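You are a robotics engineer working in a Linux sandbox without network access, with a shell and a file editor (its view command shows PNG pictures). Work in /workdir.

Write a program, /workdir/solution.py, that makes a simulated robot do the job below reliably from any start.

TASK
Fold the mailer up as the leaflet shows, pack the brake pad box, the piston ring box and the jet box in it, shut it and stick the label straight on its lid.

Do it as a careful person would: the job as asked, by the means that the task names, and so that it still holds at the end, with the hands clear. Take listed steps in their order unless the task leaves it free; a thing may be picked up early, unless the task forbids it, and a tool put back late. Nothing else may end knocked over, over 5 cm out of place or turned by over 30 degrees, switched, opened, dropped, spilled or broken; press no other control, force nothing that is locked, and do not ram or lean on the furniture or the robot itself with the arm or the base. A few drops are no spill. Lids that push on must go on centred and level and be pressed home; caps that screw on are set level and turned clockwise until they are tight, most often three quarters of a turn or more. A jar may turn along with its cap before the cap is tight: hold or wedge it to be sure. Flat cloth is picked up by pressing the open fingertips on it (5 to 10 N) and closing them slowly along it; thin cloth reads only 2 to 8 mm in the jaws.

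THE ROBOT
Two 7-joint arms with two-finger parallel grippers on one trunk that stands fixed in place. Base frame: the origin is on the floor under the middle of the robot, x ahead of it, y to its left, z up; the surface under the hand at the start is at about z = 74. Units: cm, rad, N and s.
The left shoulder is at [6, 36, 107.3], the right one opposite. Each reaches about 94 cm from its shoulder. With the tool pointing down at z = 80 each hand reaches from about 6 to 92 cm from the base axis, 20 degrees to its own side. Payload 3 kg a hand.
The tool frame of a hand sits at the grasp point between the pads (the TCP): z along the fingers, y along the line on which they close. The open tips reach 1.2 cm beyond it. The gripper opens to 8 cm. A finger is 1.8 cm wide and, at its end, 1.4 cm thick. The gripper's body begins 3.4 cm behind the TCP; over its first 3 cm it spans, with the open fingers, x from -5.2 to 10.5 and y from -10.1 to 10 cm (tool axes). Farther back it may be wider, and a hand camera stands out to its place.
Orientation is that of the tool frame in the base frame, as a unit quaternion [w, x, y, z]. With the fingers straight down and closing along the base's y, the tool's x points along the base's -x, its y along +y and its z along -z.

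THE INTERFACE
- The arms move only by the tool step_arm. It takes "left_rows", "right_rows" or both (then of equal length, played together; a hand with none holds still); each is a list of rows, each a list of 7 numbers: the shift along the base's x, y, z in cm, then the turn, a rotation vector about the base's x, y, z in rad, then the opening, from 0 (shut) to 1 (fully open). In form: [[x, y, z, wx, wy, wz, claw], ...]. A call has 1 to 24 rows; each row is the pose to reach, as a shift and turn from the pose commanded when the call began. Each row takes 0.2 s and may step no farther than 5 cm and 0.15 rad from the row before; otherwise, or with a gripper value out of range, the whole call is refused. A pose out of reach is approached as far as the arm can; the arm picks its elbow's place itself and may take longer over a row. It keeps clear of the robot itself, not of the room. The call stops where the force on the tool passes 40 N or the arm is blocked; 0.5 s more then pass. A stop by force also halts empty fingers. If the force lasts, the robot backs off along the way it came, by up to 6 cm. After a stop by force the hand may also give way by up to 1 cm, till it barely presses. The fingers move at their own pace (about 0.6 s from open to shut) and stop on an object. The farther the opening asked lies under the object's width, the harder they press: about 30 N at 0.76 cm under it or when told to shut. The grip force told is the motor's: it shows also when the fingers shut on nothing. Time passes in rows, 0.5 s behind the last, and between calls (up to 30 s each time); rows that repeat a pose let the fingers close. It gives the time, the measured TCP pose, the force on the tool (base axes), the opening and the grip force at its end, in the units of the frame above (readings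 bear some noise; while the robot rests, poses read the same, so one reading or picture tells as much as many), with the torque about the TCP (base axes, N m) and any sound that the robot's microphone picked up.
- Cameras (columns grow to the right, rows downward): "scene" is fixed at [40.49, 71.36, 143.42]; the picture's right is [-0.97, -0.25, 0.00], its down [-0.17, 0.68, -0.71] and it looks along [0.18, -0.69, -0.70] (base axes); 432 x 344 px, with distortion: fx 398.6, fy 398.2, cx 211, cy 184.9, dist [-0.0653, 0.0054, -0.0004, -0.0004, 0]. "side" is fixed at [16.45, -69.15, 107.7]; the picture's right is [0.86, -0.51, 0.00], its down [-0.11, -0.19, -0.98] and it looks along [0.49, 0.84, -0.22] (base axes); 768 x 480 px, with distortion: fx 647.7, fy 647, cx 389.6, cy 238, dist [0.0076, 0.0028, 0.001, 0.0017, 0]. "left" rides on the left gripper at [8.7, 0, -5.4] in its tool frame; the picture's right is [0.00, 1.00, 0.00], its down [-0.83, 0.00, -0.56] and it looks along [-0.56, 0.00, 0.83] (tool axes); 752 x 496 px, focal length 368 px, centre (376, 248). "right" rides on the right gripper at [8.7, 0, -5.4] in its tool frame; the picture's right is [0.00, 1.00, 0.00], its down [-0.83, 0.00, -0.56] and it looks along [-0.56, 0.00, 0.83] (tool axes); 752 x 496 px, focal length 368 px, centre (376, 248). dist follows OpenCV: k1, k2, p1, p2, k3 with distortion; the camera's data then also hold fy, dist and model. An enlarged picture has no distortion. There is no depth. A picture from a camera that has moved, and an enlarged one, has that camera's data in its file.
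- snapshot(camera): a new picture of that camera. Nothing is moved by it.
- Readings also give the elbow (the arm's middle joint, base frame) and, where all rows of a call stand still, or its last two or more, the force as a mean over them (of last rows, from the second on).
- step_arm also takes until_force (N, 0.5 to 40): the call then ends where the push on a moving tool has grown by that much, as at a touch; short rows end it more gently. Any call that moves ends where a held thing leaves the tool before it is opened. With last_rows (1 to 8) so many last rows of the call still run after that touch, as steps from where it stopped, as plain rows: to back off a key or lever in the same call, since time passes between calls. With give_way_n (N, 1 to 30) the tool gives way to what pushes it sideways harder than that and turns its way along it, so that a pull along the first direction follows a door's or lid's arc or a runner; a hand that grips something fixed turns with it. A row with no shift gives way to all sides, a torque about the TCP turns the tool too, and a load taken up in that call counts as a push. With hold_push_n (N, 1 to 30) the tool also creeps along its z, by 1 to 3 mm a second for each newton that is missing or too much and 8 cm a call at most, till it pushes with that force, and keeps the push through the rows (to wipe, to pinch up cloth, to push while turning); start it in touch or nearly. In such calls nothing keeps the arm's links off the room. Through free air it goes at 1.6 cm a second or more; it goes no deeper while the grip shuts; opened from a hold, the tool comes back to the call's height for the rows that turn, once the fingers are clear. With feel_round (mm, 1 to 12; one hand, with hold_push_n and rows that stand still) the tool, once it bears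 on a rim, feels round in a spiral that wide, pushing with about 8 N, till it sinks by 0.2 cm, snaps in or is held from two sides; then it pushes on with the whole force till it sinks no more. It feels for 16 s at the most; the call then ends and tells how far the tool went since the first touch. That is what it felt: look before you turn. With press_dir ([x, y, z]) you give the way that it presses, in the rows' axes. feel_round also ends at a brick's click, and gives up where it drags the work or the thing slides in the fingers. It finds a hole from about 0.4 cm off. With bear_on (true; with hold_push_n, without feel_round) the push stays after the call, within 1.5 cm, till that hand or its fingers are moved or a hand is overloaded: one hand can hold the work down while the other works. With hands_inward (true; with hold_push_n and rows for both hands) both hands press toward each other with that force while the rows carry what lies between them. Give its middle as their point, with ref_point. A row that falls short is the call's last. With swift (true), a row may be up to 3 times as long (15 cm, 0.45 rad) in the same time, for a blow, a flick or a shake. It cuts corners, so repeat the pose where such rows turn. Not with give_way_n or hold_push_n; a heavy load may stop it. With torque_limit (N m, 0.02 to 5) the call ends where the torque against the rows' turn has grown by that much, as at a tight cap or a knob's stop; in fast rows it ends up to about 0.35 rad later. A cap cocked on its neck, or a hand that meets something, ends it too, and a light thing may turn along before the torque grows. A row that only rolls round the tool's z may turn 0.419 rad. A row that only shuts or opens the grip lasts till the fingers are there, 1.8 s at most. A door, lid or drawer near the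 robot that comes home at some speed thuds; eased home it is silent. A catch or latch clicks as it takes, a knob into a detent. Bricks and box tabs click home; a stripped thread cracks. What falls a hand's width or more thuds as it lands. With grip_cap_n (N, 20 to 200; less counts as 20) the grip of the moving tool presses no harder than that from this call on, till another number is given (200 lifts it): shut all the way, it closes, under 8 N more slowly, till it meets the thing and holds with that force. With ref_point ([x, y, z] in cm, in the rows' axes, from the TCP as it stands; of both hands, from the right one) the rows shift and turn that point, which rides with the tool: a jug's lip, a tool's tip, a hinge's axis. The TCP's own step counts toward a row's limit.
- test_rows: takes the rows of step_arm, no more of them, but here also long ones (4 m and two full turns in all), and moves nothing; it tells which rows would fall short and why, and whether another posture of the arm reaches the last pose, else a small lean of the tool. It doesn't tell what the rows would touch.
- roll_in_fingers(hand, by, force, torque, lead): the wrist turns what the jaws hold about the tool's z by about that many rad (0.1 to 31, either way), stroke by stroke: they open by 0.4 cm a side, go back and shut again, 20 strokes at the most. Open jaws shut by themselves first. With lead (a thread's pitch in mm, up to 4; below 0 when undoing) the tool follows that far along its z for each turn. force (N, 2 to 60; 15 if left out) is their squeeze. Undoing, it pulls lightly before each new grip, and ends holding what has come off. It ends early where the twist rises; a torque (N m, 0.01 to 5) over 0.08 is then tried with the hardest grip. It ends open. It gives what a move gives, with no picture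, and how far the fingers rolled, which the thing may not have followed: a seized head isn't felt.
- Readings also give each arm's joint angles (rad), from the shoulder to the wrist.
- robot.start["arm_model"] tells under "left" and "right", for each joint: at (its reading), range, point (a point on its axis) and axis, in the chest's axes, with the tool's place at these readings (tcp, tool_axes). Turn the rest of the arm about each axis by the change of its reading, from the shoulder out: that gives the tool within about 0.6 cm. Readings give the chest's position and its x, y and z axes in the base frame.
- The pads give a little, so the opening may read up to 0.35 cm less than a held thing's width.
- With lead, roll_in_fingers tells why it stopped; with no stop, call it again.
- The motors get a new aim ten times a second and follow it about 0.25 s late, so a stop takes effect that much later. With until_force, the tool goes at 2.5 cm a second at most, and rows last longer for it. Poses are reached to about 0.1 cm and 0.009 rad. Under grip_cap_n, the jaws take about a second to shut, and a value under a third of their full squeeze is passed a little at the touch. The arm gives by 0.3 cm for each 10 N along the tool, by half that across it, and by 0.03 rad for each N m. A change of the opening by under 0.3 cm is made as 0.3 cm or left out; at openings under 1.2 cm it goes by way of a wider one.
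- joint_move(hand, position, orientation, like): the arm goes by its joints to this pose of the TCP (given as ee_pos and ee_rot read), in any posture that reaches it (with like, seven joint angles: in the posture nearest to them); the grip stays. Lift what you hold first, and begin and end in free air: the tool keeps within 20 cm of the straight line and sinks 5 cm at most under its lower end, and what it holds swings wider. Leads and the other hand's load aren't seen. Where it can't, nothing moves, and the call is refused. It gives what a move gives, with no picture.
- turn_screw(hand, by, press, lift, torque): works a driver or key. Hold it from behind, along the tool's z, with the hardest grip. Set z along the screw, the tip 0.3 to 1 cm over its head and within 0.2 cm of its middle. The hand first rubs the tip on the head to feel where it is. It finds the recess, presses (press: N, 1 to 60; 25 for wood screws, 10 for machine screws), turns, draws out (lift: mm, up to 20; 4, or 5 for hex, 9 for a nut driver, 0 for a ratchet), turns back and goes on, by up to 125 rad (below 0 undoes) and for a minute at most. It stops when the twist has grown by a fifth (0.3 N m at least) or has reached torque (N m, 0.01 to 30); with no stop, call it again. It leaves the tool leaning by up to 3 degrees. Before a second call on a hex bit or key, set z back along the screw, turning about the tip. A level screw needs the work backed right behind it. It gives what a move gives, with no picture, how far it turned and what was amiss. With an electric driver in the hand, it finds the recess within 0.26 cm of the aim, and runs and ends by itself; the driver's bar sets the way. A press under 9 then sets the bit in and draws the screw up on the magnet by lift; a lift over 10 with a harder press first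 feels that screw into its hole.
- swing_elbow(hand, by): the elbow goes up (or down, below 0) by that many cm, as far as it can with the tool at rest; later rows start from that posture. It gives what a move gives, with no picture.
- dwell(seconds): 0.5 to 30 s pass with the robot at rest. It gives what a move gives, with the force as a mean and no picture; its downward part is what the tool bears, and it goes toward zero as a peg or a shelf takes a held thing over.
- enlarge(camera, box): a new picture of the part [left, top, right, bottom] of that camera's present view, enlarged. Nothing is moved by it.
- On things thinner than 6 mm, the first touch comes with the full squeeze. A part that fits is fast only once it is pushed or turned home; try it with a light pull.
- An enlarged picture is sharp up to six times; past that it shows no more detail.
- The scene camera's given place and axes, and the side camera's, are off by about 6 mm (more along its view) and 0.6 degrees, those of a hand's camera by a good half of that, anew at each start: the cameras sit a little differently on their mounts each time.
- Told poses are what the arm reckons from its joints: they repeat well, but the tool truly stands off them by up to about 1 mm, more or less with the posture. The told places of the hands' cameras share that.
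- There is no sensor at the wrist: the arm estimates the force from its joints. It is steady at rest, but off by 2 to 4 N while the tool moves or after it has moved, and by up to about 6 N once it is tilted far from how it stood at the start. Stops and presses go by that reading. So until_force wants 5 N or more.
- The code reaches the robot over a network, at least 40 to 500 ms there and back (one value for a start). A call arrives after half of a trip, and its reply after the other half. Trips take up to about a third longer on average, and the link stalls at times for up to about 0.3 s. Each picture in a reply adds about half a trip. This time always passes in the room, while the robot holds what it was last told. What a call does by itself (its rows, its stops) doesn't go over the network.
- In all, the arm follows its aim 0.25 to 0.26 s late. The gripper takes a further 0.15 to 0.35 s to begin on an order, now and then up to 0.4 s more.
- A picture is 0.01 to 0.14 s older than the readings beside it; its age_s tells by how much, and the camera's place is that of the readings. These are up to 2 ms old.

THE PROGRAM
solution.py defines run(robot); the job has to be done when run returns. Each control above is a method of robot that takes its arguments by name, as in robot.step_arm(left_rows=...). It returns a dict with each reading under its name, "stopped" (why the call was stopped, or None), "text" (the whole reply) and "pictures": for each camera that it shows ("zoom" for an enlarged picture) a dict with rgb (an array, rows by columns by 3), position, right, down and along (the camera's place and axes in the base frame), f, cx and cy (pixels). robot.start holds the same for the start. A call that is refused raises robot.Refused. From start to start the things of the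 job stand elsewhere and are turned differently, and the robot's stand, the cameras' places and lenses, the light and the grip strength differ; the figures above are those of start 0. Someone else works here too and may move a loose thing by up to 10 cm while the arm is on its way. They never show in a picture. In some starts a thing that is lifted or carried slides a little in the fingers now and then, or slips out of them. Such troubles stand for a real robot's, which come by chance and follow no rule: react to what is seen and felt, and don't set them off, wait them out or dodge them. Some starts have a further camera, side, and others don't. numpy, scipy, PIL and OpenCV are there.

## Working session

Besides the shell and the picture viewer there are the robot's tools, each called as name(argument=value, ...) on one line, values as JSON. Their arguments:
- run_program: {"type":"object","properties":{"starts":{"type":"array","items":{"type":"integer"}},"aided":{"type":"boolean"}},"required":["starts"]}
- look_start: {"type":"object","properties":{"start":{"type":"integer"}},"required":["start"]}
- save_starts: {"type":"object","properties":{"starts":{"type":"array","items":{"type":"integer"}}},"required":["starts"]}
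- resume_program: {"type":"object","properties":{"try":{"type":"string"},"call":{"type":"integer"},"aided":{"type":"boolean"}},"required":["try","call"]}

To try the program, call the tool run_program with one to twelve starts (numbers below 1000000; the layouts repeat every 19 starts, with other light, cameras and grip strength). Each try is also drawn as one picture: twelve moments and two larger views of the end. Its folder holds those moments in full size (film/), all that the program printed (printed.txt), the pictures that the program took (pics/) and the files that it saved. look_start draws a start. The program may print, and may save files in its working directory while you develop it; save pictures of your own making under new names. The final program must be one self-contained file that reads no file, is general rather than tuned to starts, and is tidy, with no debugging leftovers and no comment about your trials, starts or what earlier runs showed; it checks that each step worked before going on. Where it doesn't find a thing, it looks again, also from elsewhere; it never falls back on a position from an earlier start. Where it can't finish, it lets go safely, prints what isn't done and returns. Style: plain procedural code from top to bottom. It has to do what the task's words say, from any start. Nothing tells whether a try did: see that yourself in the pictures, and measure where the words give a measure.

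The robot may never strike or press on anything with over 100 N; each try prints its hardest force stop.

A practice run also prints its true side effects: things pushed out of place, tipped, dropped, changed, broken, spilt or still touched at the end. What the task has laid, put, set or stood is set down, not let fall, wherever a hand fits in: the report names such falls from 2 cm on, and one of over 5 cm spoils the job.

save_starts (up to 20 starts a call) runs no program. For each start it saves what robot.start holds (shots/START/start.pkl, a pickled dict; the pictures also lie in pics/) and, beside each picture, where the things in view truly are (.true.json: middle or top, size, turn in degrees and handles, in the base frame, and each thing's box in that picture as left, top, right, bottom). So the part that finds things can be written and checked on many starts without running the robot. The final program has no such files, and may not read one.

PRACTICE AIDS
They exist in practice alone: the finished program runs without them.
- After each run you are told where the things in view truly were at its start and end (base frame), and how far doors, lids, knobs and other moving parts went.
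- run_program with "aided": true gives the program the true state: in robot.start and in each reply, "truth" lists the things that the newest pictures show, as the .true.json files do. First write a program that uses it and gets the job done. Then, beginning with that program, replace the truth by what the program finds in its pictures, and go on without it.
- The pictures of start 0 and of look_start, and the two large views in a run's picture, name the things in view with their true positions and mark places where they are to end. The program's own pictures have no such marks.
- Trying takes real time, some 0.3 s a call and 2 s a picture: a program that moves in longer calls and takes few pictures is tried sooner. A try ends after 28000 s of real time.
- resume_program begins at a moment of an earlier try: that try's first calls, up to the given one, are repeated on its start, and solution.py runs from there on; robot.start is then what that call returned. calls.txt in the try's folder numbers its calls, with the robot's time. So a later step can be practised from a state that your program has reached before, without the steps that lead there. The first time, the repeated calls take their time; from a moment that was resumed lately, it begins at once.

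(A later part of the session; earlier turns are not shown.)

```bash
cd /workdir && cat src/b_vision.py src/b_vision2.py; cat lg.sh; python3 build.py ".." "{'cam':'scene','boxes':True}"
```

```text
# ---------------------------------------------------------------- pictures

FINGER_ROW = 0.68
MOUNT_ERROR = vec(0.3, 0.3, 0.3, 0.006, 0.006, 0.006)
mount = {LEFT: np.zeros(6), RIGHT: np.zeros(6)}


def make_view(hand, picture):
    axes = np.stack([picture["right"], picture["down"], picture["along"]], 1).astype(float)
    rgb = np.asarray(picture["rgb"], np.float32)
    return {"hand": hand, "told": pose(picture["position"], axes), "f": picture["f"],
            "centre": vec(picture["cx"], picture["cy"]) - 0.5, "rgb": rgb,
            "light": cv2.GaussianBlur(rgb @ np.float32([0.5, 0.4, 0.1]), (0, 0), 0.8) + 12}


def camera_pose(view, correction=None):
    correction = mount[view["hand"]] if correction is None else correction
    return view["told"] @ pose(correction[:3], cv2.Rodrigues(correction[3:])[0])


def project(view, points, correction=None):
    local = apply(inverse(camera_pose(view, correction)), points)
    return view["centre"] + view["f"] * local[..., :2] / np.maximum(local[..., 2:], 1e-3)


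def in_sight(view, pixels, margin=3):
    """Which pixels lie in the picture and above the hand's own fingers."""
    rows, columns = view["light"].shape
    return ((pixels[..., 0] > margin) & (pixels[..., 0] < columns - 1 - margin)
            & (pixels[..., 1] > margin) & (pixels[..., 1] < rows * FINGER_ROW))


def sample(image, pixels):
    pixels = np.asarray(pixels, np.float32)
    return cv2.remap(image, pixels[..., 0], pixels[..., 1], cv2.INTER_LINEAR, borderMode=cv2.BORDER_REPLICATE)


def plan_view(view, layer, frame, xs, ys):
    """The picture laid out on a plane, rows along its x, and the part that was in sight."""
    grid = np.stack([*np.meshgrid(xs, ys, indexing="ij"), np.zeros((len(xs), len(ys)))], -1)
    pixels = project(view, apply(frame, grid))
    return sample(view[layer], pixels), in_sight(view, pixels)


def find_steps(view, pixels, normals, reach, either_way):
    """For each point, the way along its normal to the clearest step down in light, and that step."""
    offsets = np.arange(-reach - 1, reach + 1.01, 0.5)
    profile = sample(view["light"], pixels[:, None] + offsets[:, None] * normals[:, None])
    drop = (profile[:, :-4] - profile[:, 4:]) / profile.mean(1, keepdims=True)
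    drop = np.where(either_way[:, None], np.abs(drop), drop)
    offsets = offsets[2:-2]
    best = (drop * (1 - 0.5 * (offsets / reach) ** 2)).argmax(1).clip(1, len(offsets) - 2)
    low, peak, high = (drop[np.arange(len(best)), best + k] for k in (-1, 0, 1))
    fine = (0.5 * (low - high) / np.minimum(low - 2 * peak + high, -1e-6)).clip(-1, 1)
    return offsets[best] + 0.5 * fine, peak


def fit_edges(views, model, guess, spread, reaches=(12, 8, 5, 3, 2), step=0.12):
    """Fit numbers to the edges in pictures.

    model(numbers, view) gives pixels on the edges, pixels a little farther along them, and which
    of them may be darker inside than outside. Returns the numbers and the share of edges found.
    """
    guess, spread = np.array(guess, float), np.array(spread, float)
    numbers, share = guess.copy(), 0.0
    for reach in reaches:
        slopes, misses, weights = [], [], []
        for view in views:
            pixels, ahead, either_way = model(numbers, view)
            keep = in_sight(view, pixels, reach)
            if not keep.any():
                continue
            along = (ahead - pixels)[keep]
            normals = along[:, ::-1] * (-1, 1) / (np.linalg.norm(along, axis=1, keepdims=True) + 1e-9)
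            miss, drop = find_steps(view, pixels[keep], normals, reach, either_way[keep])
            nudged = [model(numbers + 0.01 * nudge, view)[0] - pixels for nudge in np.diag(spread)]
            slopes.append(np.stack([100 * (n[keep] * normals).sum(1) for n in nudged], 1))
            misses.append(miss)
            weights.append(np.clip(drop / step, 0, 1) ** 2)
        if not slopes:
            return numbers, 0.0
        slope, miss, weight = np.vstack(slopes), np.concatenate(misses), np.concatenate(weights)
        change, rest = np.zeros(len(guess)), miss
        for scale in (reach, reach / 2, reach / 3, reach / 4):
            trust = 0.5 * weight / (1 + (rest / scale) ** 2) ** 2
            change = np.linalg.solve(slope.T @ (slope * trust[:, None]) + np.eye(len(guess)),
                                     slope.T @ (trust * miss) - (numbers - guess) / spread)
            rest = miss - slope @ change
        numbers = numbers + change * spread
        share = float(np.mean((np.abs(rest) < 1.2) & (weight > 0.5)))
    return numbers, share


def outline_pixels(view, frame, outline, correction=None):
    """An outline of card as the camera sees it: where a cut edge faces the camera, the middle of it."""
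    points, ways = outline
    eye = apply(inverse(frame), view["told"][:3, 3])
    facing = (np.cross(ways, Z) * (eye - points)).sum(1) > 0
    points = points - np.outer(facing, Z) * np.minimum(points[:, 2:], CARD) / 2
    return (project(view, apply(frame, points), correction), project(view, apply(frame, points + 0.1 * ways), correction),
            np.zeros(len(points), bool))


def search_outline(views, outline, level, window, cell, yaws):
    """Slide and turn the outline of a light shape over the pictures; the best place and its score."""
    points, ways = outline
    xs, ys = (np.arange(low, high, cell) for low, high in window)
    slope, count = np.zeros((2, len(xs), len(ys))), np.full((len(xs), len(ys)), 1e-6)
    for view in views:
        light, seen = plan_view(view, "light", shift(0, 0, level + points[0, 2]), xs, ys)
        gradient = np.array(np.gradient(cv2.GaussianBlur(np.log(light), (0, 0), 1.5)))
        slope += seen * gradient / (np.hypot(*gradient) + 0.04)
        count += seen
    slope /= count
    best, radius = (-1.0, None), int(np.linalg.norm(points, axis=1).max() / cell) + 1
    for yaw in yaws:
        cells = np.round(apply(turn(Z, yaw), points)[:, :2] / cell).astype(int)
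        inward = apply(turn(Z, yaw + 90), ways)
        score = 0
        for axis in (0, 1):
            kernel = np.zeros((2 * radius + 1, 2 * radius + 1))
            np.add.at(kernel, (radius - cells[:, 0], radius - cells[:, 1]), inward[:, axis] / len(points))
            score = score + fftconvolve(slope[axis], kernel, "same")
        i, j = np.unravel_index(score.argmax(), score.shape)
        if score[i, j] > best[0]:
            best = (score[i, j], upright(xs[i], ys[j], level, yaw))
    return best[1], best[0]


def fit_flat(views, frame, outline, reaches=(16, 12, 8, 5, 3, 2), glare=0.001):
    """Fit the place of a thing to the outline of parts that lie flat; with glare it may look that much larger."""
    def model(n, view):
        return outline_pixels(view, frame @ upright(n[0], n[1], 0, n[2]), (outline[0] * (1 + n[3]), outline[1]))

    n, share = fit_edges(views, model, (0, 0, 0, 0), (3, 3, 6, glare), reaches)
    return frame @ upright(n[0], n[1], 0, n[2]), share


def calibrate(views, frame):
    """Fit the blank together with the way the two hand cameras really sit."""
    def model(n, view):
        correction = n[4:10] if view["hand"] == LEFT else n[10:]
        return outline_pixels(view, frame @ upright(*n[:4]), BLANK_OUTLINE, correction)

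    n, share = fit_edges(views, model, np.zeros(16), [2, 2, 0.1, 4, *MOUNT_ERROR, *MOUNT_ERROR], (14, 10, 6, 4, 3, 2))
    mount[LEFT], mount[RIGHT] = n[4:10], n[10:]
    return frame @ upright(*n[:4]), share


def find_table_edge(views, frame):
    """The table's front edge as a frame on it, x pointing over the table: wood is browner than the floor."""
    xs, ys = np.arange(10, frame[0, 3] + 2, 0.1), frame[1, 3] + np.arange(-34, 34, 0.5)
    rise, count = np.zeros((len(xs) - 8, len(ys))), np.full((len(xs) - 8, len(ys)), 1e-6)
    grid = np.stack([*np.meshgrid(xs, ys, indexing="ij"), np.zeros((len(xs), len(ys)))], -1)
    local = apply(inverse(frame), grid)
    bare = (np.abs(local[..., 1]) > 16) & (local[..., 0] < -7) | (np.abs(local[..., 1]) > 25.5) | (local[..., 0] < -14)
    for view in views:
        rgb, seen = plan_view(view, "rgb", shift(0, 0, frame[2, 3]), xs, ys)
        brown = cv2.GaussianBlur(np.log((rgb[..., 0] + 8) / (rgb[..., 2] + 8)), (0, 0), 1.5)
        valid = (seen & bare)[8:] & (seen & bare)[:-8]
        rise += valid * np.clip(brown[8:] - brown[:-8], -0.4, 0.4)
        count += valid
    rise /= count
    best = (-1.0, None)
    for yaw in np.arange(-20, 20.1, 0.5):
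        rows = np.arange(len(rise))[:, None] - np.round((ys - frame[1, 3]) * np.tan(np.radians(yaw)) / 0.1).astype(int)
        score = (rise[rows.clip(0, len(rise) - 1), np.arange(len(ys))]).mean(1)
        if score.max() > best[0]:
            best = (score.max(), upright(xs[score.argmax() + 4], frame[1, 3], frame[2, 3], yaw))
    return best[1], best[0]


CARTONS = {"brake pad box": (7.8, 5.0, 1.8), "piston ring box": (5.2, 5.2, 1.6), "jet box": (4.2, 6.6, 1.7)}
LABEL = (8.5, 6.0, 0.0)
FEEDER_TOP = 7.5


def corners(size):
    return np.array([(x * size[0] / 2, y * size[1] / 2, z * size[2])
                     for z in (0, 1) for x, y in ((-1, -1), (1, -1), (1, 1), (-1, 1))])


def on_level(view, pixels, height):
    """The points at this height that these pixels show."""
    camera = camera_pose(view)
    pixels = np.asarray(pixels, float)
    rays = np.concatenate([(pixels - view["centre"]) / view["f"], np.ones_like(pixels[..., :1])], -1) @ camera[:3, :3].T
    return camera[:3, 3] + rays * (height - camera[2, 3]) / np.minimum(rays[..., 2:], -1e-3)


def colours(view, wood):
    """How much redder than green, greener than blue and brighter than the table's wood each pixel is."""
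    red, green, blue = np.moveaxis(np.log((cv2.GaussianBlur(view["rgb"], (0, 0), 0.9) + 4) / (wood + 4)), -1, 0)
    return red - green, green - blue, green


def wood_colour(view):
    red, green, blue = np.moveaxis(cv2.GaussianBlur(view["rgb"], (0, 0), 2) + 1, -1, 0)
    brown = (red > 1.05 * green) & (red < 1.6 * green) & (green > 1.25 * blue)
    brown[int(FINGER_ROW * len(brown)):] = False
    if brown.sum() < 500:
        return np.median(view["rgb"], (0, 1))
    darker = brown & (green < 1.35 * np.percentile(green[brown], 15))
    return np.median(view["rgb"][darker], 0)


def disc(pixels):
    return cv2.getStructuringElement(cv2.MORPH_ELLIPSE, (2 * int(pixels / 2) + 1,) * 2)


def colour_mask(view, name, scale):
    redder, greener, brighter = colours(view, wood_colour(view))
    if name == "brake pad box":
        return (redder > 0.32) & (greener < -0.1)
    if name == "jet box":
        deep = cv2.medianBlur(np.uint8((greener > 0.4) & (brighter > 0) & (redder < 0.2)), 3)
        return (deep > 0) | (greener > 0.17) & (brighter > 0.8) & (redder < 0.1) & (cv2.dilate(deep, disc(3 * scale)) > 0)
    deep = cv2.morphologyEx(np.uint8(redder + greener < -1.15), cv2.MORPH_OPEN, disc(3))
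    return (redder + greener < -0.8) & (cv2.dilate(deep, disc(5 * scale)) > 0)


def fit_block(view, blob, size, level):
    """Fit a block that stands at this level to the outline of a blob; its frame and the misfit in cm."""
    ways = np.array([(cos(a), sin(a)) for a in range(0, 360, 10)])
    reach = (blob @ ways.T).max(0)
    middle = on_level(view, (blob.max(0) + blob.min(0)) / 2, level + size[2] / 2)
    scale = view["f"] / np.linalg.norm(middle - view["told"][:3, 3])

    def misses(n):
        pixels = project(view, apply(upright(n[0], n[1], level, n[2]), corners(size)))
        return np.append((pixels @ ways.T).max(0) + n[3] - reach, n[3])

    best = min((least_squares(misses, (*middle[:2], yaw, 0), loss="soft_l1", x_scale=(1, 1, 10, 1), max_nfev=25)
                for yaw in (-60, 0, 60)), key=lambda fit: fit.cost)
    return upright(*best.x[:2], level, wrap(best.x[2], 180)), np.sqrt(np.mean(best.fun ** 2)) / scale


def find_block(view, name, size, level, wanted=lambda place: True):
    """The frame of the thing of this name in a picture and its misfit, or None."""
    scale = view["f"] / (view["told"][2, 3] - level)
    mask = cv2.medianBlur(np.uint8(colour_mask(view, name, scale)), 3)
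    mask = cv2.morphologyEx(mask, cv2.MORPH_CLOSE, disc(0.7 * scale))
    found = []
    for line in cv2.findContours(mask, cv2.RETR_EXTERNAL, cv2.CHAIN_APPROX_NONE)[0]:
        blob = cv2.convexHull(line)[:, 0].astype(float)
        flat = on_level(view, blob, level + size[2])
        if len(blob) > 3 and 0.6 < cv2.contourArea(np.float32(flat[:, :2])) / (size[0] * size[1]) < 2.5 and wanted(flat.mean(0)):
            found.append(fit_block(view, blob, size, level))
    return min(found, key=lambda fit: fit[1], default=None)


LABEL_OUTLINE = edge_points([corners(LABEL)[[0, 1, 2, 3, 0], :2]], 0.0, 0.25)


def find_label(view, level, window, yaws=range(-60, 61, 4)):
    """The frame of the label at this level, x along it, and the share of its outline that was found."""
    frame, _ = search_outline([view], LABEL_OUTLINE, level, window, 0.2, yaws)
    frame, share = fit_flat([view], frame, LABEL_OUTLINE, (4, 3, 2), 0.02)
    return frame, share * in_sight(view, project(view, apply(frame, LABEL_OUTLINE[0]))).mean()


RIM = 7.45
RIM_OUTLINE = edge_points([corners((12.1, 0.9, 0))[[0, 1, 2, 3, 0], :2] + (0, 9.53 * side) for side in (LEFT, RIGHT)], RIM, 0.4)
FOOT_OUTLINE = edge_points([np.array([(-HALF_DEPTH - 0.15, 9.5), (-HALF_DEPTH - 0.15, -9.5)])], 0.1)


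def fit_mailer(view, frame):
    """Fit the folded mailer to the tops of its side walls and the foot of its front wall."""
    points, ways = (np.vstack(parts) for parts in zip(RIM_OUTLINE, FOOT_OUTLINE))

    def model(n, view):
        place = frame @ upright(n[0], n[1], 0, n[2])
        return project(view, apply(place, points)), project(view, apply(place, points + 0.1 * ways)), points[:, 2] < 1

    n, share = fit_edges([view], model, (0, 0, 0), (1, 1, 4), (7, 5, 3, 2))
    return frame @ upright(n[0], n[1], 0, n[2]), share


def find_mailer(view, frame, reach):
    """Search for the folded mailer within this reach of where it was."""
    window = [(middle - reach - 14, middle + reach + 14) for middle in frame[:2, 3]]
    found, _ = search_outline([view], RIM_OUTLINE, frame[2, 3], window, 0.15, yaw_of(frame) + np.arange(-8, 9, 2) * reach / 3)
    return fit_mailer(view, found)
#!/bin/bash
# lg.sh RUN [n] : last lines of each start's log
for d in runs/$1_start*; do echo "== $d"; grep -v "blank:\|survey\|\] label:\|hover\|chosen\|opened\|\] fit\|pressed:" $d/log.txt | cut -c1-${3:-170} | tail -${2:-5}; done
```

run_program(starts=[3,9,12,16,10], aided=true)

```text
start 3: the program ran to its end; ended at 337 s after 149 calls; force stops 1, the hardest at 40 N; side effects: parcel right inner is still touched; parcel pads is still touched; picture: runs/060_start3/film.png
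truly, at the start (base frame, cm): mailer middle [48.6, -11.9, 74.1], turned -72.0 degrees; brake pad box middle [54.6, 18.9, 74.9], turned -107.0 degrees; mailer inside top [49.0, -11.7, 74.3], turned -72.0 degrees; piston ring box middle [74.1, 15.2, 74.8], turned 80.0 degrees; jet box middle [64.2, 17.4, 74.8], turned 9.0 degrees; label middle [60.6, -40.9, 81.5], turned -61.0 degrees; mailer right outer wall middle [52.8, -24.6, 74.1], turned to 0.0 degrees (shut 90.0, open 0.0); mailer right wall top middle [54.1, -28.3, 74.2], turned to -0.0 degrees (shut 90.0, open 0.0); mailer right front ear middle [43.4, -26.5, 74.1], turned to -0.0 degrees (shut 90.0, open 0.0); mailer right inner wall middle [55.3, -31.9, 74.1], turned to -0.0 degrees (shut 90.0, open 0.0); mailer left inner wall middle [42.0, 8.2, 74.1], turned to 0.0 degrees (shut 90.0, open 0.0); mailer right back ear middle [61.6, -20.5, 74.2], turned to 0.0 degrees (shut 90.0, open 0.0); mailer left wall top middle [43.2, 4.5, 74.1], turned to 0.0 degrees (shut 90.0, open 0.0); label feeder middle [64.2, -38.9, 77.7], turned -61.0 degrees; mailer front wall middle [39.4, -14.9, 74.1], turned to 0.0 degrees (shut 90.0, open 0.0); mailer left back ear middle [53.8, 2.8, 74.2], turned to 0.0 degrees (shut 90.0, open 0.0)
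truly, at the end (base frame, cm): mailer middle [43.1, -5.0, 74.2], turned -90.0 degrees; brake pad box middle [54.6, 18.9, 74.9], turned -107.0 degrees; mailer inside top [43.5, -5.0, 74.3], turned -90.0 degrees; piston ring box middle [74.1, 15.2, 74.8], turned 80.0 degrees; jet box middle [64.2, 17.4, 74.8], turned 9.0 degrees; label middle [60.6, -40.9, 81.5], turned -61.0 degrees; mailer right inner wall middle [43.0, -26.1, 74.1], turned to 0.3 degrees (shut 90.0, open 0.0); mailer right wall top middle [43.0, -22.3, 74.1], turned to -0.3 degrees (shut 90.0, open 0.0); mailer left back ear middle [50.6, 7.2, 77.4], turned to 0.0 degrees (shut 90.0, open 0.0); mailer right outer wall middle [43.1, -18.4, 74.1], turned to -0.0 degrees (shut 90.0, open 0.0); mailer left wall top middle [43.3, 12.3, 74.2], turned to -0.2 degrees (shut 90.0, open 0.0); mailer left inner wall middle [43.3, 16.1, 74.2], turned to 0.2 degrees (shut 90.0, open 0.0); mailer left outer wall middle [43.2, 8.4, 74.2], turned to 0.0 degrees (shut 90.0, open 0.0); mailer right back ear middle [47.9, -14.0, 78.3], turned to 100.9 degrees (shut 90.0, open 0.0); mailer right front ear middle [39.3, -14.0, 77.8], turned to 100.8 degrees (shut 90.0, open 0.0); mailer left lid wing middle [54.0, 6.3, 86.4], turned to 0.1 degrees (shut 90.0, open 0.0)
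truly, parts that move: mailer right outer wall turns from 90 (shut) to 0 (open) degrees: 0 at the start, -1.8 to 0.5 on the way, -0 at the end; mailer right wall top turns from 90 (shut) to 0 (open) degrees: -0 at the start, -0.4 to 0.2 on the way, -0.3 at the end; mailer right front ear turns from 90 (shut) to 0 (open) degrees: -0 at the start, -27.8 to 172 on the way, 100.8 at the end; mailer right inner wall turns from 90 (shut) to 0 (open) degrees: -0 at the start, -0 to 0.5 on the way, 0.3 at the end; mailer left inner wall turns from 90 (shut) to 0 (open) degrees: 0 at the start, 0 to 0.4 on the way, 0.2 at the end; mailer right back ear turns from 90 (shut) to 0 (open) degrees: 0 at the start, 0 to 172 on the way, 100.9 at the end; mailer left wall top turns from 90 (shut) to 0 (open) degrees: 0 at the start, -0.4 to 0.2 on the way, -0.2 at the end; mailer front wall turns from 90 (shut) to 0 (open) degrees: 0 at the start, -33.9 to 147.9 on the way, 84.2 at the end
FAILED in fold_back_ears a hand could not go its way [971, 924, 560]

start 9: the program ran to its end; ended at 137 s after 78 calls; force stops 0; side effects: parcel right inner is still touched; picture: runs/060_start9/film.png
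truly, at the start (base frame, cm): mailer middle [36.4, 14.7, 74.1], turned -100.0 degrees; brake pad box middle [54.9, 31.3, 74.9], turned -80.0 degrees; mailer inside top [36.8, 14.7, 74.3], turned -100.0 degrees; piston ring box middle [70.5, 35.0, 74.8], turned 149.0 degrees; jet box middle [69.9, 25.4, 74.8], turned 162.0 degrees; label middle [53.0, -18.5, 81.5], turned -111.0 degrees; label feeder middle [56.7, -20.0, 77.7], turned -111.0 degrees; mailer left inner wall middle [40.1, 35.5, 74.1], turned to 0.0 degrees (shut 90.0, open 0.0); mailer leaflet middle [82.4, 7.5, 88.5], turned -91.0 degrees; mailer left wall top middle [39.4, 31.8, 74.1], turned to 0.0 degrees (shut 90.0, open 0.0); mailer right lid wing middle [53.4, 0.2, 74.1], turned to 0.0 degrees (shut 90.0, open 0.0); mailer left outer wall middle [38.8, 27.9, 74.1], turned to 0.0 degrees (shut 90.0, open 0.0); mailer left back ear middle [48.0, 25.1, 74.1], turned to 0.0 degrees (shut 90.0, open 0.0); mailer tuck flap middle [64.4, 9.8, 74.1], turned to -0.0 degrees (shut 90.0, open 0.0); mailer right back ear middle [43.7, 1.0, 74.1], turned to 0.0 degrees (shut 90.0, open 0.0); mailer left front ear middle [29.1, 28.5, 74.1], turned to -0.0 degrees (shut 90.0, open 0.0)
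truly, at the end (base frame, cm): mailer middle [39.9, 14.5, 74.2], turned -90.0 degrees; brake pad box middle [54.9, 31.3, 74.9], turned -80.0 degrees; mailer inside top [40.3, 14.5, 74.3], turned -90.0 degrees; piston ring box middle [70.5, 35.0, 74.8], turned 149.0 degrees; jet box middle [69.9, 25.4, 74.8], turned 162.0 degrees; label middle [53.0, -18.5, 81.5], turned -111.0 degrees; mailer right inner wall middle [39.8, -6.6, 74.1], turned to 0.2 degrees (shut 90.0, open 0.0); mailer right wall top middle [39.8, -2.8, 74.1], turned to -0.2 degrees (shut 90.0, open 0.0); mailer right outer wall middle [39.8, 1.1, 74.1], turned to -0.0 degrees (shut 90.0, open 0.0); mailer right back ear middle [47.5, 2.2, 77.2], turned to 0.3 degrees (shut 90.0, open 0.0); mailer right front ear middle [31.5, 2.2, 76.8], turned to 0.0 degrees (shut 90.0, open 0.0); mailer front wall middle [31.5, 14.5, 76.9], turned to 50.6 degrees (shut 90.0, open 0.0); mailer left front ear middle [31.6, 26.8, 76.8], turned to 1.3 degrees (shut 90.0, open 0.0); mailer right lid wing middle [52.0, 3.1, 85.8], turned to 0.5 degrees (shut 90.0, open 0.0); mailer back wall middle [47.6, 14.4, 77.3], turned to 62.8 degrees (shut 90.0, open 0.0); label feeder middle [56.7, -20.0, 77.7], turned -111.0 degrees
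truly, parts that move: mailer left inner wall turns from 90 (shut) to 0 (open) degrees: 0 at the start, 0 to 0.3 on the way, 0.2 at the end; mailer left wall top turns from 90 (shut) to 0 (open) degrees: 0 at the start, -0.2 to 0.1 on the way, -0.2 at the end; mailer right lid wing turns from 90 (shut) to 0 (open) degrees: 0 at the start, 0 to 0.5 on the way, 0.5 at the end; mailer left outer wall turns from 90 (shut) to 0 (open) degrees: 0 at the start, -0.3 to 0.6 on the way, 0 at the end; mailer left back ear turns from 90 (shut) to 0 (open) degrees: 0 at the start, 0 to 1.3 on the way, 0.5 at the end; mailer tuck flap turns from 90 (shut) to 0 (open) degrees: -0 at the start, -0 to 0.1 on the way, 0.1 at the end; mailer right back ear turns from 90 (shut) to 0 (open) degrees: 0 at the start, 0 to 0.3 on the way, 0.3 at the end; mailer left front ear turns from 90 (shut) to 0 (open) degrees: -0 at the start, -0 to 1.4 on the way, 1.3 at the end
FAILED in fold_front_ears a hand could not go its way [954, 843, 560]

start 12: the program ran to its end; ended at 187 s after 84 calls; force stops 0; side effects: parcel right inner is still touched; picture: runs/060_start12/film.png
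truly, at the start (base frame, cm): mailer middle [48.9, -6.3, 74.1], turned -84.0 degrees; brake pad box middle [52.3, 29.1, 74.9], turned 95.0 degrees; mailer inside top [49.3, -6.2, 74.3], turned -84.0 degrees; piston ring box middle [69.8, 26.4, 74.8], turned 37.0 degrees; jet box middle [60.2, 16.7, 74.8], turned -85.0 degrees; label middle [60.5, -26.0, 81.5], turned -115.0 degrees; mailer right outer wall middle [50.3, -19.6, 74.1], turned to 0.0 degrees (shut 90.0, open 0.0); mailer right wall top middle [50.7, -23.5, 74.1], turned to 0.0 degrees (shut 90.0, open 0.0); mailer right back ear middle [59.7, -17.4, 74.1], turned to 0.0 degrees (shut 90.0, open 0.0); mailer left inner wall middle [46.6, 14.7, 74.2], turned to -0.0 degrees (shut 90.0, open 0.0); mailer left lid wing middle [66.8, 7.1, 74.2], turned to 0.0 degrees (shut 90.0, open 0.0); mailer left back ear middle [57.1, 7.0, 74.1], turned to 0.0 degrees (shut 90.0, open 0.0); label feeder middle [64.2, -27.7, 77.7], turned -115.0 degrees; mailer right front ear middle [40.7, -19.5, 74.1], turned to -0.0 degrees (shut 90.0, open 0.0); mailer right inner wall middle [51.2, -27.3, 74.1], turned to 0.0 degrees (shut 90.0, open 0.0); mailer back wall middle [58.5, -5.2, 74.1], turned to -0.0 degrees (shut 90.0, open 0.0)
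truly, at the end (base frame, cm): mailer middle [38.4, 2.3, 74.1], turned -90.0 degrees; brake pad box middle [52.3, 29.1, 74.9], turned 95.0 degrees; mailer inside top [38.8, 2.3, 74.3], turned -90.0 degrees; piston ring box middle [69.8, 26.4, 74.8], turned 37.0 degrees; jet box middle [60.2, 16.7, 74.8], turned -85.0 degrees; label middle [60.5, -26.0, 81.5], turned -115.0 degrees; mailer right inner wall middle [38.4, -18.8, 74.1], turned to 0.3 degrees (shut 90.0, open 0.0); mailer right wall top middle [38.4, -15.0, 74.1], turned to -0.3 degrees (shut 90.0, open 0.0); mailer right outer wall middle [38.4, -11.1, 74.2], turned to 0.0 degrees (shut 90.0, open 0.0); mailer left front ear middle [31.2, 14.2, 77.6], turned to -27.7 degrees (shut 90.0, open 0.0); mailer right back ear middle [46.1, -10.0, 77.2], turned to 0.4 degrees (shut 90.0, open 0.0); mailer right front ear middle [31.1, -9.6, 77.6], turned to -27.7 degrees (shut 90.0, open 0.0); mailer left outer wall middle [38.5, 15.7, 74.2], turned to 0.1 degrees (shut 90.0, open 0.0); mailer front wall middle [32.4, 2.3, 77.7], turned to 92.1 degrees (shut 90.0, open 0.0); mailer left wall top middle [38.5, 19.6, 74.2], turned to 0.0 degrees (shut 90.0, open 0.0); mailer right lid wing middle [50.7, -9.1, 85.8], turned to 0.2 degrees (shut 90.0, open 0.0)
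truly, parts that move: mailer right outer wall turns from 90 (shut) to 0 (open) degrees: 0 at the start, -1.6 to 1.1 on the way, 0 at the end; mailer right wall top turns from 90 (shut) to 0 (open) degrees: 0 at the start, -0.3 to 0.7 on the way, -0.3 at the end; mailer right back ear turns from 90 (shut) to 0 (open) degrees: 0 at the start, 0 to 1.4 on the way, 0.4 at the end; mailer left inner wall turns from 90 (shut) to 0 (open) degrees: -0 at the start, -0 to -0 on the way, 0 at the end; mailer left lid wing turns from 90 (shut) to 0 (open) degrees: 0 at the start, 0 to 0.4 on the way, 0.4 at the end; mailer left back ear turns from 90 (shut) to 0 (open) degrees: 0 at the start, 0 to 0 on the way, 0 at the end; mailer right front ear turns from 90 (shut) to 0 (open) degrees: -0 at the start, -50.9 to 1 on the way, -27.7 at the end; mailer right inner wall turns from 90 (shut) to 0 (open) degrees: 0 at the start, 0 to 1 on the way, 0.3 at the end
FAILED in fold_front_ears a hand could not go its way [955, 872, 560]

start 16: the program ran to its end; ended at 451 s after 183 calls; force stops 5, the hardest at 57 N; side effects: parcel left back ear is still touched; parcel right side is still touched; parcel right roll is still touched; picture: runs/060_start16/film.png
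truly, at the start (base frame, cm): mailer middle [40.5, -6.9, 74.1], turned -99.0 degrees; brake pad box middle [57.3, 16.9, 74.9], turned 71.0 degrees; mailer inside top [40.9, -7.0, 74.3], turned -99.0 degrees; piston ring box middle [68.6, 14.4, 74.8], turned 147.0 degrees; jet box middle [60.0, 8.4, 74.8], turned -85.0 degrees; label middle [56.4, -37.9, 81.5], turned -70.0 degrees; mailer right back ear middle [48.1, -20.5, 74.1], turned to 0.0 degrees (shut 90.0, open 0.0); label feeder middle [60.2, -36.5, 77.7], turned -70.0 degrees; mailer right inner wall middle [37.3, -27.8, 74.1], turned to 0.0 degrees (shut 90.0, open 0.0); mailer right wall top middle [37.9, -24.0, 74.1], turned to 0.0 degrees (shut 90.0, open 0.0); mailer right outer wall middle [38.5, -20.2, 74.1], turned to 0.0 degrees (shut 90.0, open 0.0); mailer right lid wing middle [57.8, -21.1, 74.1], turned to 0.0 degrees (shut 90.0, open 0.0); mailer back wall middle [50.1, -8.4, 74.1], turned to -0.0 degrees (shut 90.0, open 0.0); mailer right front ear middle [29.2, -17.6, 74.1], turned to -0.0 degrees (shut 90.0, open 0.0); mailer lid middle [59.5, -9.8, 74.1], turned to -0.0 degrees (shut 90.0, open 0.0); mailer left inner wall middle [43.7, 13.9, 74.1], turned to 0.0 degrees (shut 90.0, open 0.0)
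truly, at the end (base frame, cm): mailer middle [34.1, -6.5, 74.2], turned -92.0 degrees; brake pad box middle [57.3, 16.9, 74.9], turned 71.0 degrees; mailer inside top [34.5, -6.6, 74.3], turned -92.0 degrees; piston ring box middle [68.6, 14.4, 74.8], turned 147.0 degrees; jet box middle [60.1, 8.9, 74.8], turned -90.0 degrees; label middle [56.4, -37.9, 81.5], turned -70.0 degrees; mailer right wall top middle [33.5, -23.8, 74.1], turned to 0.0 degrees (shut 90.0, open 0.0); mailer left back ear middle [39.5, 3.5, 78.3], turned to 74.9 degrees (shut 90.0, open 0.0); mailer right outer wall middle [33.6, -19.9, 74.1], turned to 0.0 degrees (shut 90.0, open 0.0); mailer right inner wall middle [33.3, -27.6, 74.2], turned to 0.0 degrees (shut 90.0, open 0.0); mailer left outer wall middle [34.6, 6.8, 74.2], turned to -0.0 degrees (shut 90.0, open 0.0); mailer left wall top middle [34.8, 10.7, 74.2], turned to -0.0 degrees (shut 90.0, open 0.0); mailer right front ear middle [30.2, -15.3, 77.7], turned to 103.1 degrees (shut 90.0, open 0.0); mailer left front ear middle [30.8, 2.5, 77.7], turned to 102.3 degrees (shut 90.0, open 0.0); mailer right back ear middle [38.7, -15.9, 78.4], turned to 97.0 degrees (shut 90.0, open 0.0); mailer left inner wall middle [34.9, 14.5, 74.2], turned to 0.6 degrees (shut 90.0, open 0.0)
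truly, parts that move: mailer right back ear turns from 90 (shut) to 0 (open) degrees: 0 at the start, -0.1 to 172 on the way, 97 at the end; mailer right inner wall turns from 90 (shut) to 0 (open) degrees: 0 at the start, 0 to 0.6 on the way, 0 at the end; mailer right wall top turns from 90 (shut) to 0 (open) degrees: 0 at the start, -0.4 to 0.5 on the way, 0 at the end; mailer right outer wall turns from 90 (shut) to 0 (open) degrees: 0 at the start, -2.3 to 2.7 on the way, 0 at the end; mailer right lid wing turns from 90 (shut) to 0 (open) degrees: 0 at the start, -4.2 to 0.1 on the way, -1 at the end; mailer back wall turns from 90 (shut) to 0 (open) degrees: -0 at the start, -0 to 134.8 on the way, 70.9 at the end; mailer right front ear turns from 90 (shut) to 0 (open) degrees: -0 at the start, -48.1 to 172 on the way, 103.1 at the end; mailer lid turns from 90 (shut) to 0 (open) degrees: -0 at the start, -0 to 1.9 on the way, -0 at the end
FAILED in fold_back_ears the fingers missed a back ear [971, 930, 683]

start 10: the program ran to its end; ended at 187 s after 84 calls; force stops 0; side effects: parcel right inner is still touched; picture: runs/060_start10/film.png
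truly, at the start (base frame, cm): mailer middle [43.2, -5.6, 74.1], turned -82.0 degrees; brake pad box middle [59.4, 22.4, 74.9], turned 0.0 degrees; mailer inside top [43.6, -5.5, 74.3], turned -82.0 degrees; piston ring box middle [75.8, 19.4, 74.8], turned -114.0 degrees; jet box middle [67.3, 15.3, 74.8], turned -96.0 degrees; label middle [58.5, -30.2, 81.5], turned -100.0 degrees; label feeder middle [62.5, -30.9, 77.7], turned -100.0 degrees; mailer left lid wing middle [60.8, 8.3, 74.1], turned to 0.0 degrees (shut 90.0, open 0.0); mailer right back ear middle [54.3, -16.4, 74.1], turned to 0.0 degrees (shut 90.0, open 0.0); mailer right lid wing middle [63.8, -14.2, 74.1], turned to 0.0 degrees (shut 90.0, open 0.0); mailer left back ear middle [51.0, 7.9, 74.1], turned to 0.0 degrees (shut 90.0, open 0.0); mailer right wall top middle [45.5, -22.7, 74.1], turned to 0.0 degrees (shut 90.0, open 0.0); mailer right outer wall middle [45.0, -18.8, 74.1], turned to 0.0 degrees (shut 90.0, open 0.0); mailer right inner wall middle [46.1, -26.5, 74.1], turned to 0.0 degrees (shut 90.0, open 0.0); mailer back wall middle [52.8, -4.2, 74.1], turned to -0.0 degrees (shut 90.0, open 0.0); mailer lid middle [62.3, -2.9, 74.1], turned to -0.0 degrees (shut 90.0, open 0.0)
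truly, at the end (base frame, cm): mailer middle [38.5, 3.2, 74.2], turned -91.0 degrees; brake pad box middle [59.4, 22.4, 74.9], turned 0.0 degrees; mailer inside top [38.9, 3.2, 74.3], turned -91.0 degrees; piston ring box middle [75.8, 19.4, 74.8], turned -114.0 degrees; jet box middle [67.3, 15.3, 74.8], turned -96.0 degrees; label middle [58.5, -30.2, 81.5], turned -100.0 degrees; mailer right inner wall middle [38.1, -17.9, 74.1], turned to 0.3 degrees (shut 90.0, open 0.0); mailer right wall top middle [38.1, -14.1, 74.1], turned to -0.2 degrees (shut 90.0, open 0.0); mailer right outer wall middle [38.2, -10.2, 74.2], turned to 0.0 degrees (shut 90.0, open 0.0); mailer left front ear middle [31.7, 15.5, 77.6], turned to -17.0 degrees (shut 90.0, open 0.0); mailer right back ear middle [45.9, -9.2, 77.2], turned to 0.0 degrees (shut 90.0, open 0.0); mailer right front ear middle [31.2, -8.8, 77.6], turned to -17.0 degrees (shut 90.0, open 0.0); mailer left outer wall middle [38.7, 16.6, 74.2], turned to 0.0 degrees (shut 90.0, open 0.0); mailer front wall middle [32.3, 3.3, 77.7], turned to 89.3 degrees (shut 90.0, open 0.0); mailer left wall top middle [38.8, 20.5, 74.2], turned to 0.0 degrees (shut 90.0, open 0.0); mailer left inner wall middle [38.9, 24.3, 74.2], turned to -0.0 degrees (shut 90.0, open 0.0)
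truly, parts that move: mailer left lid wing turns from 90 (shut) to 0 (open) degrees: 0 at the start, 0 to 0.4 on the way, 0.3 at the end; mailer right back ear turns from 90 (shut) to 0 (open) degrees: 0 at the start, 0 to 1.3 on the way, 0 at the end; mailer right lid wing turns from 90 (shut) to 0 (open) degrees: 0 at the start, 0 to 1.3 on the way, 1.3 at the end; mailer left back ear turns from 90 (shut) to 0 (open) degrees: 0 at the start, -0.1 to 0.2 on the way, 0 at the end; mailer right wall top turns from 90 (shut) to 0 (open) degrees: 0 at the start, -0.2 to 0.1 on the way, -0.2 at the end; mailer right outer wall turns from 90 (shut) to 0 (open) degrees: 0 at the start, -0.3 to 0.8 on the way, 0 at the end; mailer right inner wall turns from 90 (shut) to 0 (open) degrees: 0 at the start, 0 to 0.3 on the way, 0.3 at the end; mailer back wall turns from 90 (shut) to 0 (open) degrees: -0 at the start, -0 to 134.7 on the way, 63 at the end
FAILED in fold_front_ears a hand could not go its way [955, 872, 560]
```

```bash
cd /workdir && ./lg.sh 060 16 260
```

```text
== runs/060_start10
[48] pinch the front wall: F=57 M=[ 1.2  0.   0.  -3.3  0. ]  | L[ 3 -1  3] 0.68 R[ 3 -3 14] 8.00
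[59] flipped: B=135 F=-38 M=[ 11.    0.7   4.4  -1.  135. ]  | L[ 7 -2 11] 0.30 R[ 3 -3 10] 0.00
before l j[0.1, 0.22, 0.59, 2.86, -0.12, -0.03, -0.79] e[ 19  30 137] f[-1  4 19] r j[0.42, -0.16, 0.11, 2.8, 0.02, 0.5, -1.05] e[  8 -34 140] f[ 1 -2  1]
[75] side: B=63 F=50 M=[ 0.1 -0.1  0.1 -0.3  0. ]  | L[ 0 -1  1] 8.00 R[-3 -6 25] 7.02 share=1.0
[82] set: F=89 Lfe=-17 Rfe=-17 M=[ 0.4 -0.1  0.1 -0.3  0. ]  | L[0 0 0] 0.00 R[-1 -6 23] 7.02
  #83  left hand out of reach, approached as far as the arm can: row 12 (row 12: joint 3, 7 at its end (1 is at the shoulder); short by 0.4 cm and 0.122 rad)
FAILED in fold_front_ears a hand could not go its way [955, 872, 560]
[84] failed: F=89 Lfe=-17 Rfe=-17 M=[ 0.4 -0.1  0.1 -0.3  0. ]  | L[-1  0  1] 4.96 R[-1 -4 24] 7.02
== runs/060_start12
[48] pinch the front wall: F=68 M=[0.3 0.1 0.1 0.2 0. ]  | L[2 0 1] 0.30 R[ 0  2 12] 7.99
[59] flipped: B=132 F=-33 M=[ 11.    0.2   4.7  -0.5 133. ]  | L[2 0 7] 0.30 R[ 2 -2  7] 0.00
before l j[0.14, 0.24, 0.56, 2.84, -0.09, -0.02, -0.79] e[ 20  30 136] f[ 1 -1  1] r j[0.42, -0.16, 0.1, 2.79, 0.03, 0.51, -1.08] e[  8 -34 140] f[-1 -2 -2]
[75] side: B=62 F=51 M=[ 0.  -0.   0.2 -0.4  0. ]  | L[-1 -3  0] 7.99 R[-6 -1 23] 6.94 share=1.0
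[82] set: F=92 Lfe=-28 Rfe=-28 M=[ 0.3 -0.   0.1 -0.4  0. ]  | L[0 0 0] 0.00 R[-4 -3 22] 6.94
  #83  left hand out of reach, approached as far as the arm can: row 11 (row 11: joint 3, 7 at its end (1 is at the shoulder); short by 0.3 cm and 0.07 rad)
FAILED in fold_front_ears a hand could not go its way [955, 872, 560]
[84] failed: F=92 Lfe=-28 Rfe=-28 M=[ 0.2 -0.   0.1 -0.4  0. ]  | L[ 0 -1  0] 5.02 R[-4 -2 22] 6.94
== runs/060_start16
[109] ear set: F=87 Lfe=103 Rfe=-26 M=[-0.2  0.1  0.2 -0.3  0. ]  | L[ 1 -1  0] 4.88 R[-1 -2 27] 7.00
before l j[-0.1, -0.34, 0.82, 2.87, 0.48, 0.56, -1.3] e[  1  30 139] f[1 0 1] r j[0.43, 0.29, 0.0, 2.94, -0.01, -0.09, -1.11] e[ 22 -29 135] f[-1 -2 26]
  #127 stopped in row 11 (left hand): the force on the tool passed its limit  stops so far: 2, the hardest at 57 N 
  #130 stopped in row 1 (left hand): the force on the tool passed its limit a stops so far: 3, the hardest at 57 N 
[133] pinch a front ear: Lfe=102 Rfe=172 M=[-0.2  0.1  0.2  0.7  0. ]  | L[-2  2 31] 6.96 R[4 1 1] 0.76
before l j[-0.17, -0.41, 0.92, 2.89, 0.6, 0.59, -1.38] e[ -1  28 138] f[1 1 2] r j[-1.13, -0.35, 2.3, 2.78, 1.15, 0.29, -1.5] e[  5 -19 135] f[2 1 2]
[145] ear set: F=87 Lfe=102 Rfe=104 M=[-0.2  0.2  0.2  1.   0. ]  | L[-1  2 30] 6.96 R[1 0 0] 4.80
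[156] pinch a back ear: B=89 Rbe=172 Rfe=103 Rw=-4 M=[-0.2  0.2  0.2  1.   0. ]  | L[-1  1 31] 6.96 R[ 2 -2  3] 0.52
[159] released: Lfe=102 Rbe=97 M=[-0.3  0.2  0.2  1.   0. ]  | L[-1  1 31] 6.96 R[-2 -1  0] 5.52
before l j[-0.04, 0.38, 0.38, 2.73, -1.2, 0.15, -0.06] e[ 25  34 134] f[-1  1 31] r j[-0.39, -0.61, 1.07, 2.95, 0.87, 0.72, -1.71] e[ -5 -24 135] f[0 0 0]
after clock: 398.1 l j[-0.04, 0.38, 0.38, 2.73, -1.2, 0.15, -0.06] e[ 25  34 134] f[-2  1 32] r j[0.02, -0.41, 0.55, 3.0, 0.42, 0.54, -1.41] e[  0 -32 139] f[ 0 -1  1]
  #174 stopped in row 5 (right hand): the force on the tool passed its limit  stops so far: 4, the hardest at 57 N 
  #175 stopped in row 3 (right hand): the force on the tool passed its limit  stops so far: 5, the hardest at 57 N 
[182] pinch a back ear: Lbe=75 Lfe=102 Rbe=97 Rfe=103 M=[ 1.1 -3.6  0.2 -2.   0. ]  | L[ 1 -1  0] 0.00 R[ 0 -1  0] 7.00
FAILED in fold_back_ears the fingers missed a back ear [971, 930, 683]
[183] failed: Lbe=75 Lfe=102 Rbe=97 Rfe=103 M=[ 1.1 -3.6  0.2 -2.   0. ]  | L[ 1 -1  0] 0.00 R[ 0 -1  0] 7.00
== runs/060_start3
  #55  left hand out of reach, approached as far as the arm can: row 16 (row 16: the arm would meet the other arm; short by 0.4 cm and 0.0 rad)
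[56] flipped: B=131 F=-34 M=[ 10.8   0.5   4.7   0.  132. ]  | L[ 3  3 11] 0.29 R[ 1 -3  8] 0.00
before l j[0.29, 0.36, 0.45, 2.58, -0.26, 0.12, -0.6] e[ 22  27 134] f[0 1 3] r j[0.35, -0.12, -0.07, 2.75, -0.02, 0.51, -1.27] e[ 10 -35 140] f[-1 -1 -1]
[72] side: B=62 F=50 M=[-0.  -0.1  0.1  0.1  0. ]  | L[-1 -2 -3] 8.00 R[-5  0 22] 7.04 share=1.0
[79] set: F=88 Lfe=-13 Rfe=-13 M=[ 0.3 -0.1  0.1 -0.9  0. ]  | L[ 0  0 -1] 0.00 R[-3 -1 22] 7.04
[91] pinch a front ear: F=88 Lfe=172 Rfe=-13 M=[ 0.2 -0.1  0.1  0.1  0. ]  | L[2 0 1] 0.80 R[-3 -1 22] 7.04
[96] ear set: F=85 Lfe=103 Rfe=-13 M=[ 0.1 -0.1  0.1  0.1  0. ]  | L[-1  1  0] 4.83 R[-2 -1 23] 7.04
before l j[-0.84, -0.06, 1.37, 2.61, 0.11, 0.55, -1.14] e[ 12  31 139] f[-1 -1  0] r j[0.3, 0.37, -0.0, 2.68, 0.07, 0.08, -1.34] e[ 24 -30 134] f[-2  0 22]
[116] pinch a front ear: F=89 Lfe=103 Rfe=172 M=[ 0.1 -0.1  0.1  0.1  0. ]  | L[-4  3 27] 7.04 R[ 2  1 -1] 0.80
[121] ear set: F=84 Lfe=103 Rfe=101 M=[ 0.1 -0.1  0.1  0.1  0. ]  | L[-2  3 26] 7.04 R[ 0  0 -1] 4.77
[132] pinch a back ear: B=89 Rbe=172 Rfe=101 Rw=-5 M=[ 0.1 -0.2  0.1 -0.9  0. ]  | L[-2  2 27] 7.04 R[ 3 -1  1] 0.64
[135] released: Lfe=103 Rbe=101 M=[ 0.1 -0.2  0.  -0.9  0. ]  | L[-2  2 27] 7.04 R[ 0 -2  0] 5.50
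before l j[-0.19, 0.52, 0.53, 2.48, -0.94, 0.32, -0.38] e[ 28  36 131] f[-1  2 27] r j[-0.72, -0.23, 1.08, 2.73, 0.39, 0.56, -1.54] e[  8 -28 139] f[-1 -1  0]
  #147 stopped in row 4 (left hand): the force on the tool passed its limit a stops so far: 1, the hardest at 40 N 
FAILED in fold_back_ears a hand could not go its way [971, 924, 560]
[149] failed: Rbe=101 Rfe=101 M=[ 0.1 -0.2  0.1  0.1  0. ]  | L[0 1 2] 7.04 R[-5 -2 29] 7.01
== runs/060_start9
[42] pinch the front wall: F=67 M=[0.6 0.1 0.  1.  0. ]  | L[ 0  0 17] 7.98 R[ 3 -1  4] 0.29
  #52  right hand out of reach, approached as far as the arm can: row 16 (row 16: the arm would meet the other arm; short by 0.3 cm and 0.0 rad)
[53] flipped: B=132 F=-34 M=[ 10.8  -0.2   4.6   0.  133. ]  | L[0 2 9] 0.00 R[ 4 -3  9] 0.27
before l j[-0.24, -0.26, 0.34, 2.88, 0.17, 0.52, -1.63] e[  6  33 140] f[0 0 0] r j[0.53, 0.45, 0.39, 2.4, -0.35, 0.19, -0.35] e[ 22 -23 132] f[-1  0  1]
[69] side: B=63 F=51 M=[0.  0.1 0.1 0.4 0. ]  | L[-3  0 25] 7.03 R[ 0 -1  0] 7.98 share=1.0
before l j[-0.08, 0.33, 0.01, 2.8, -0.48, 0.01, -1.16] e[ 24  37 135] f[-3  0 26] r j[0.12, 0.06, 0.61, 2.53, -0.07, 0.56, -0.77] e[ 14 -30 138] f[-1 -1  0]
  #77  left hand out of reach, approached as far as the arm can: row 14 (row 14: joint 2, 4 at its end (1 is at the shoulder); short by 2.4 cm and 0.0 rad)
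FAILED in fold_front_ears a hand could not go its way [954, 843, 560]
[78] failed: B=63 F=51 M=[0.  0.1 0.1 0.4 0. ]  | L[0 1 0] 0.00 R[-4 -7 23] 7.01
```

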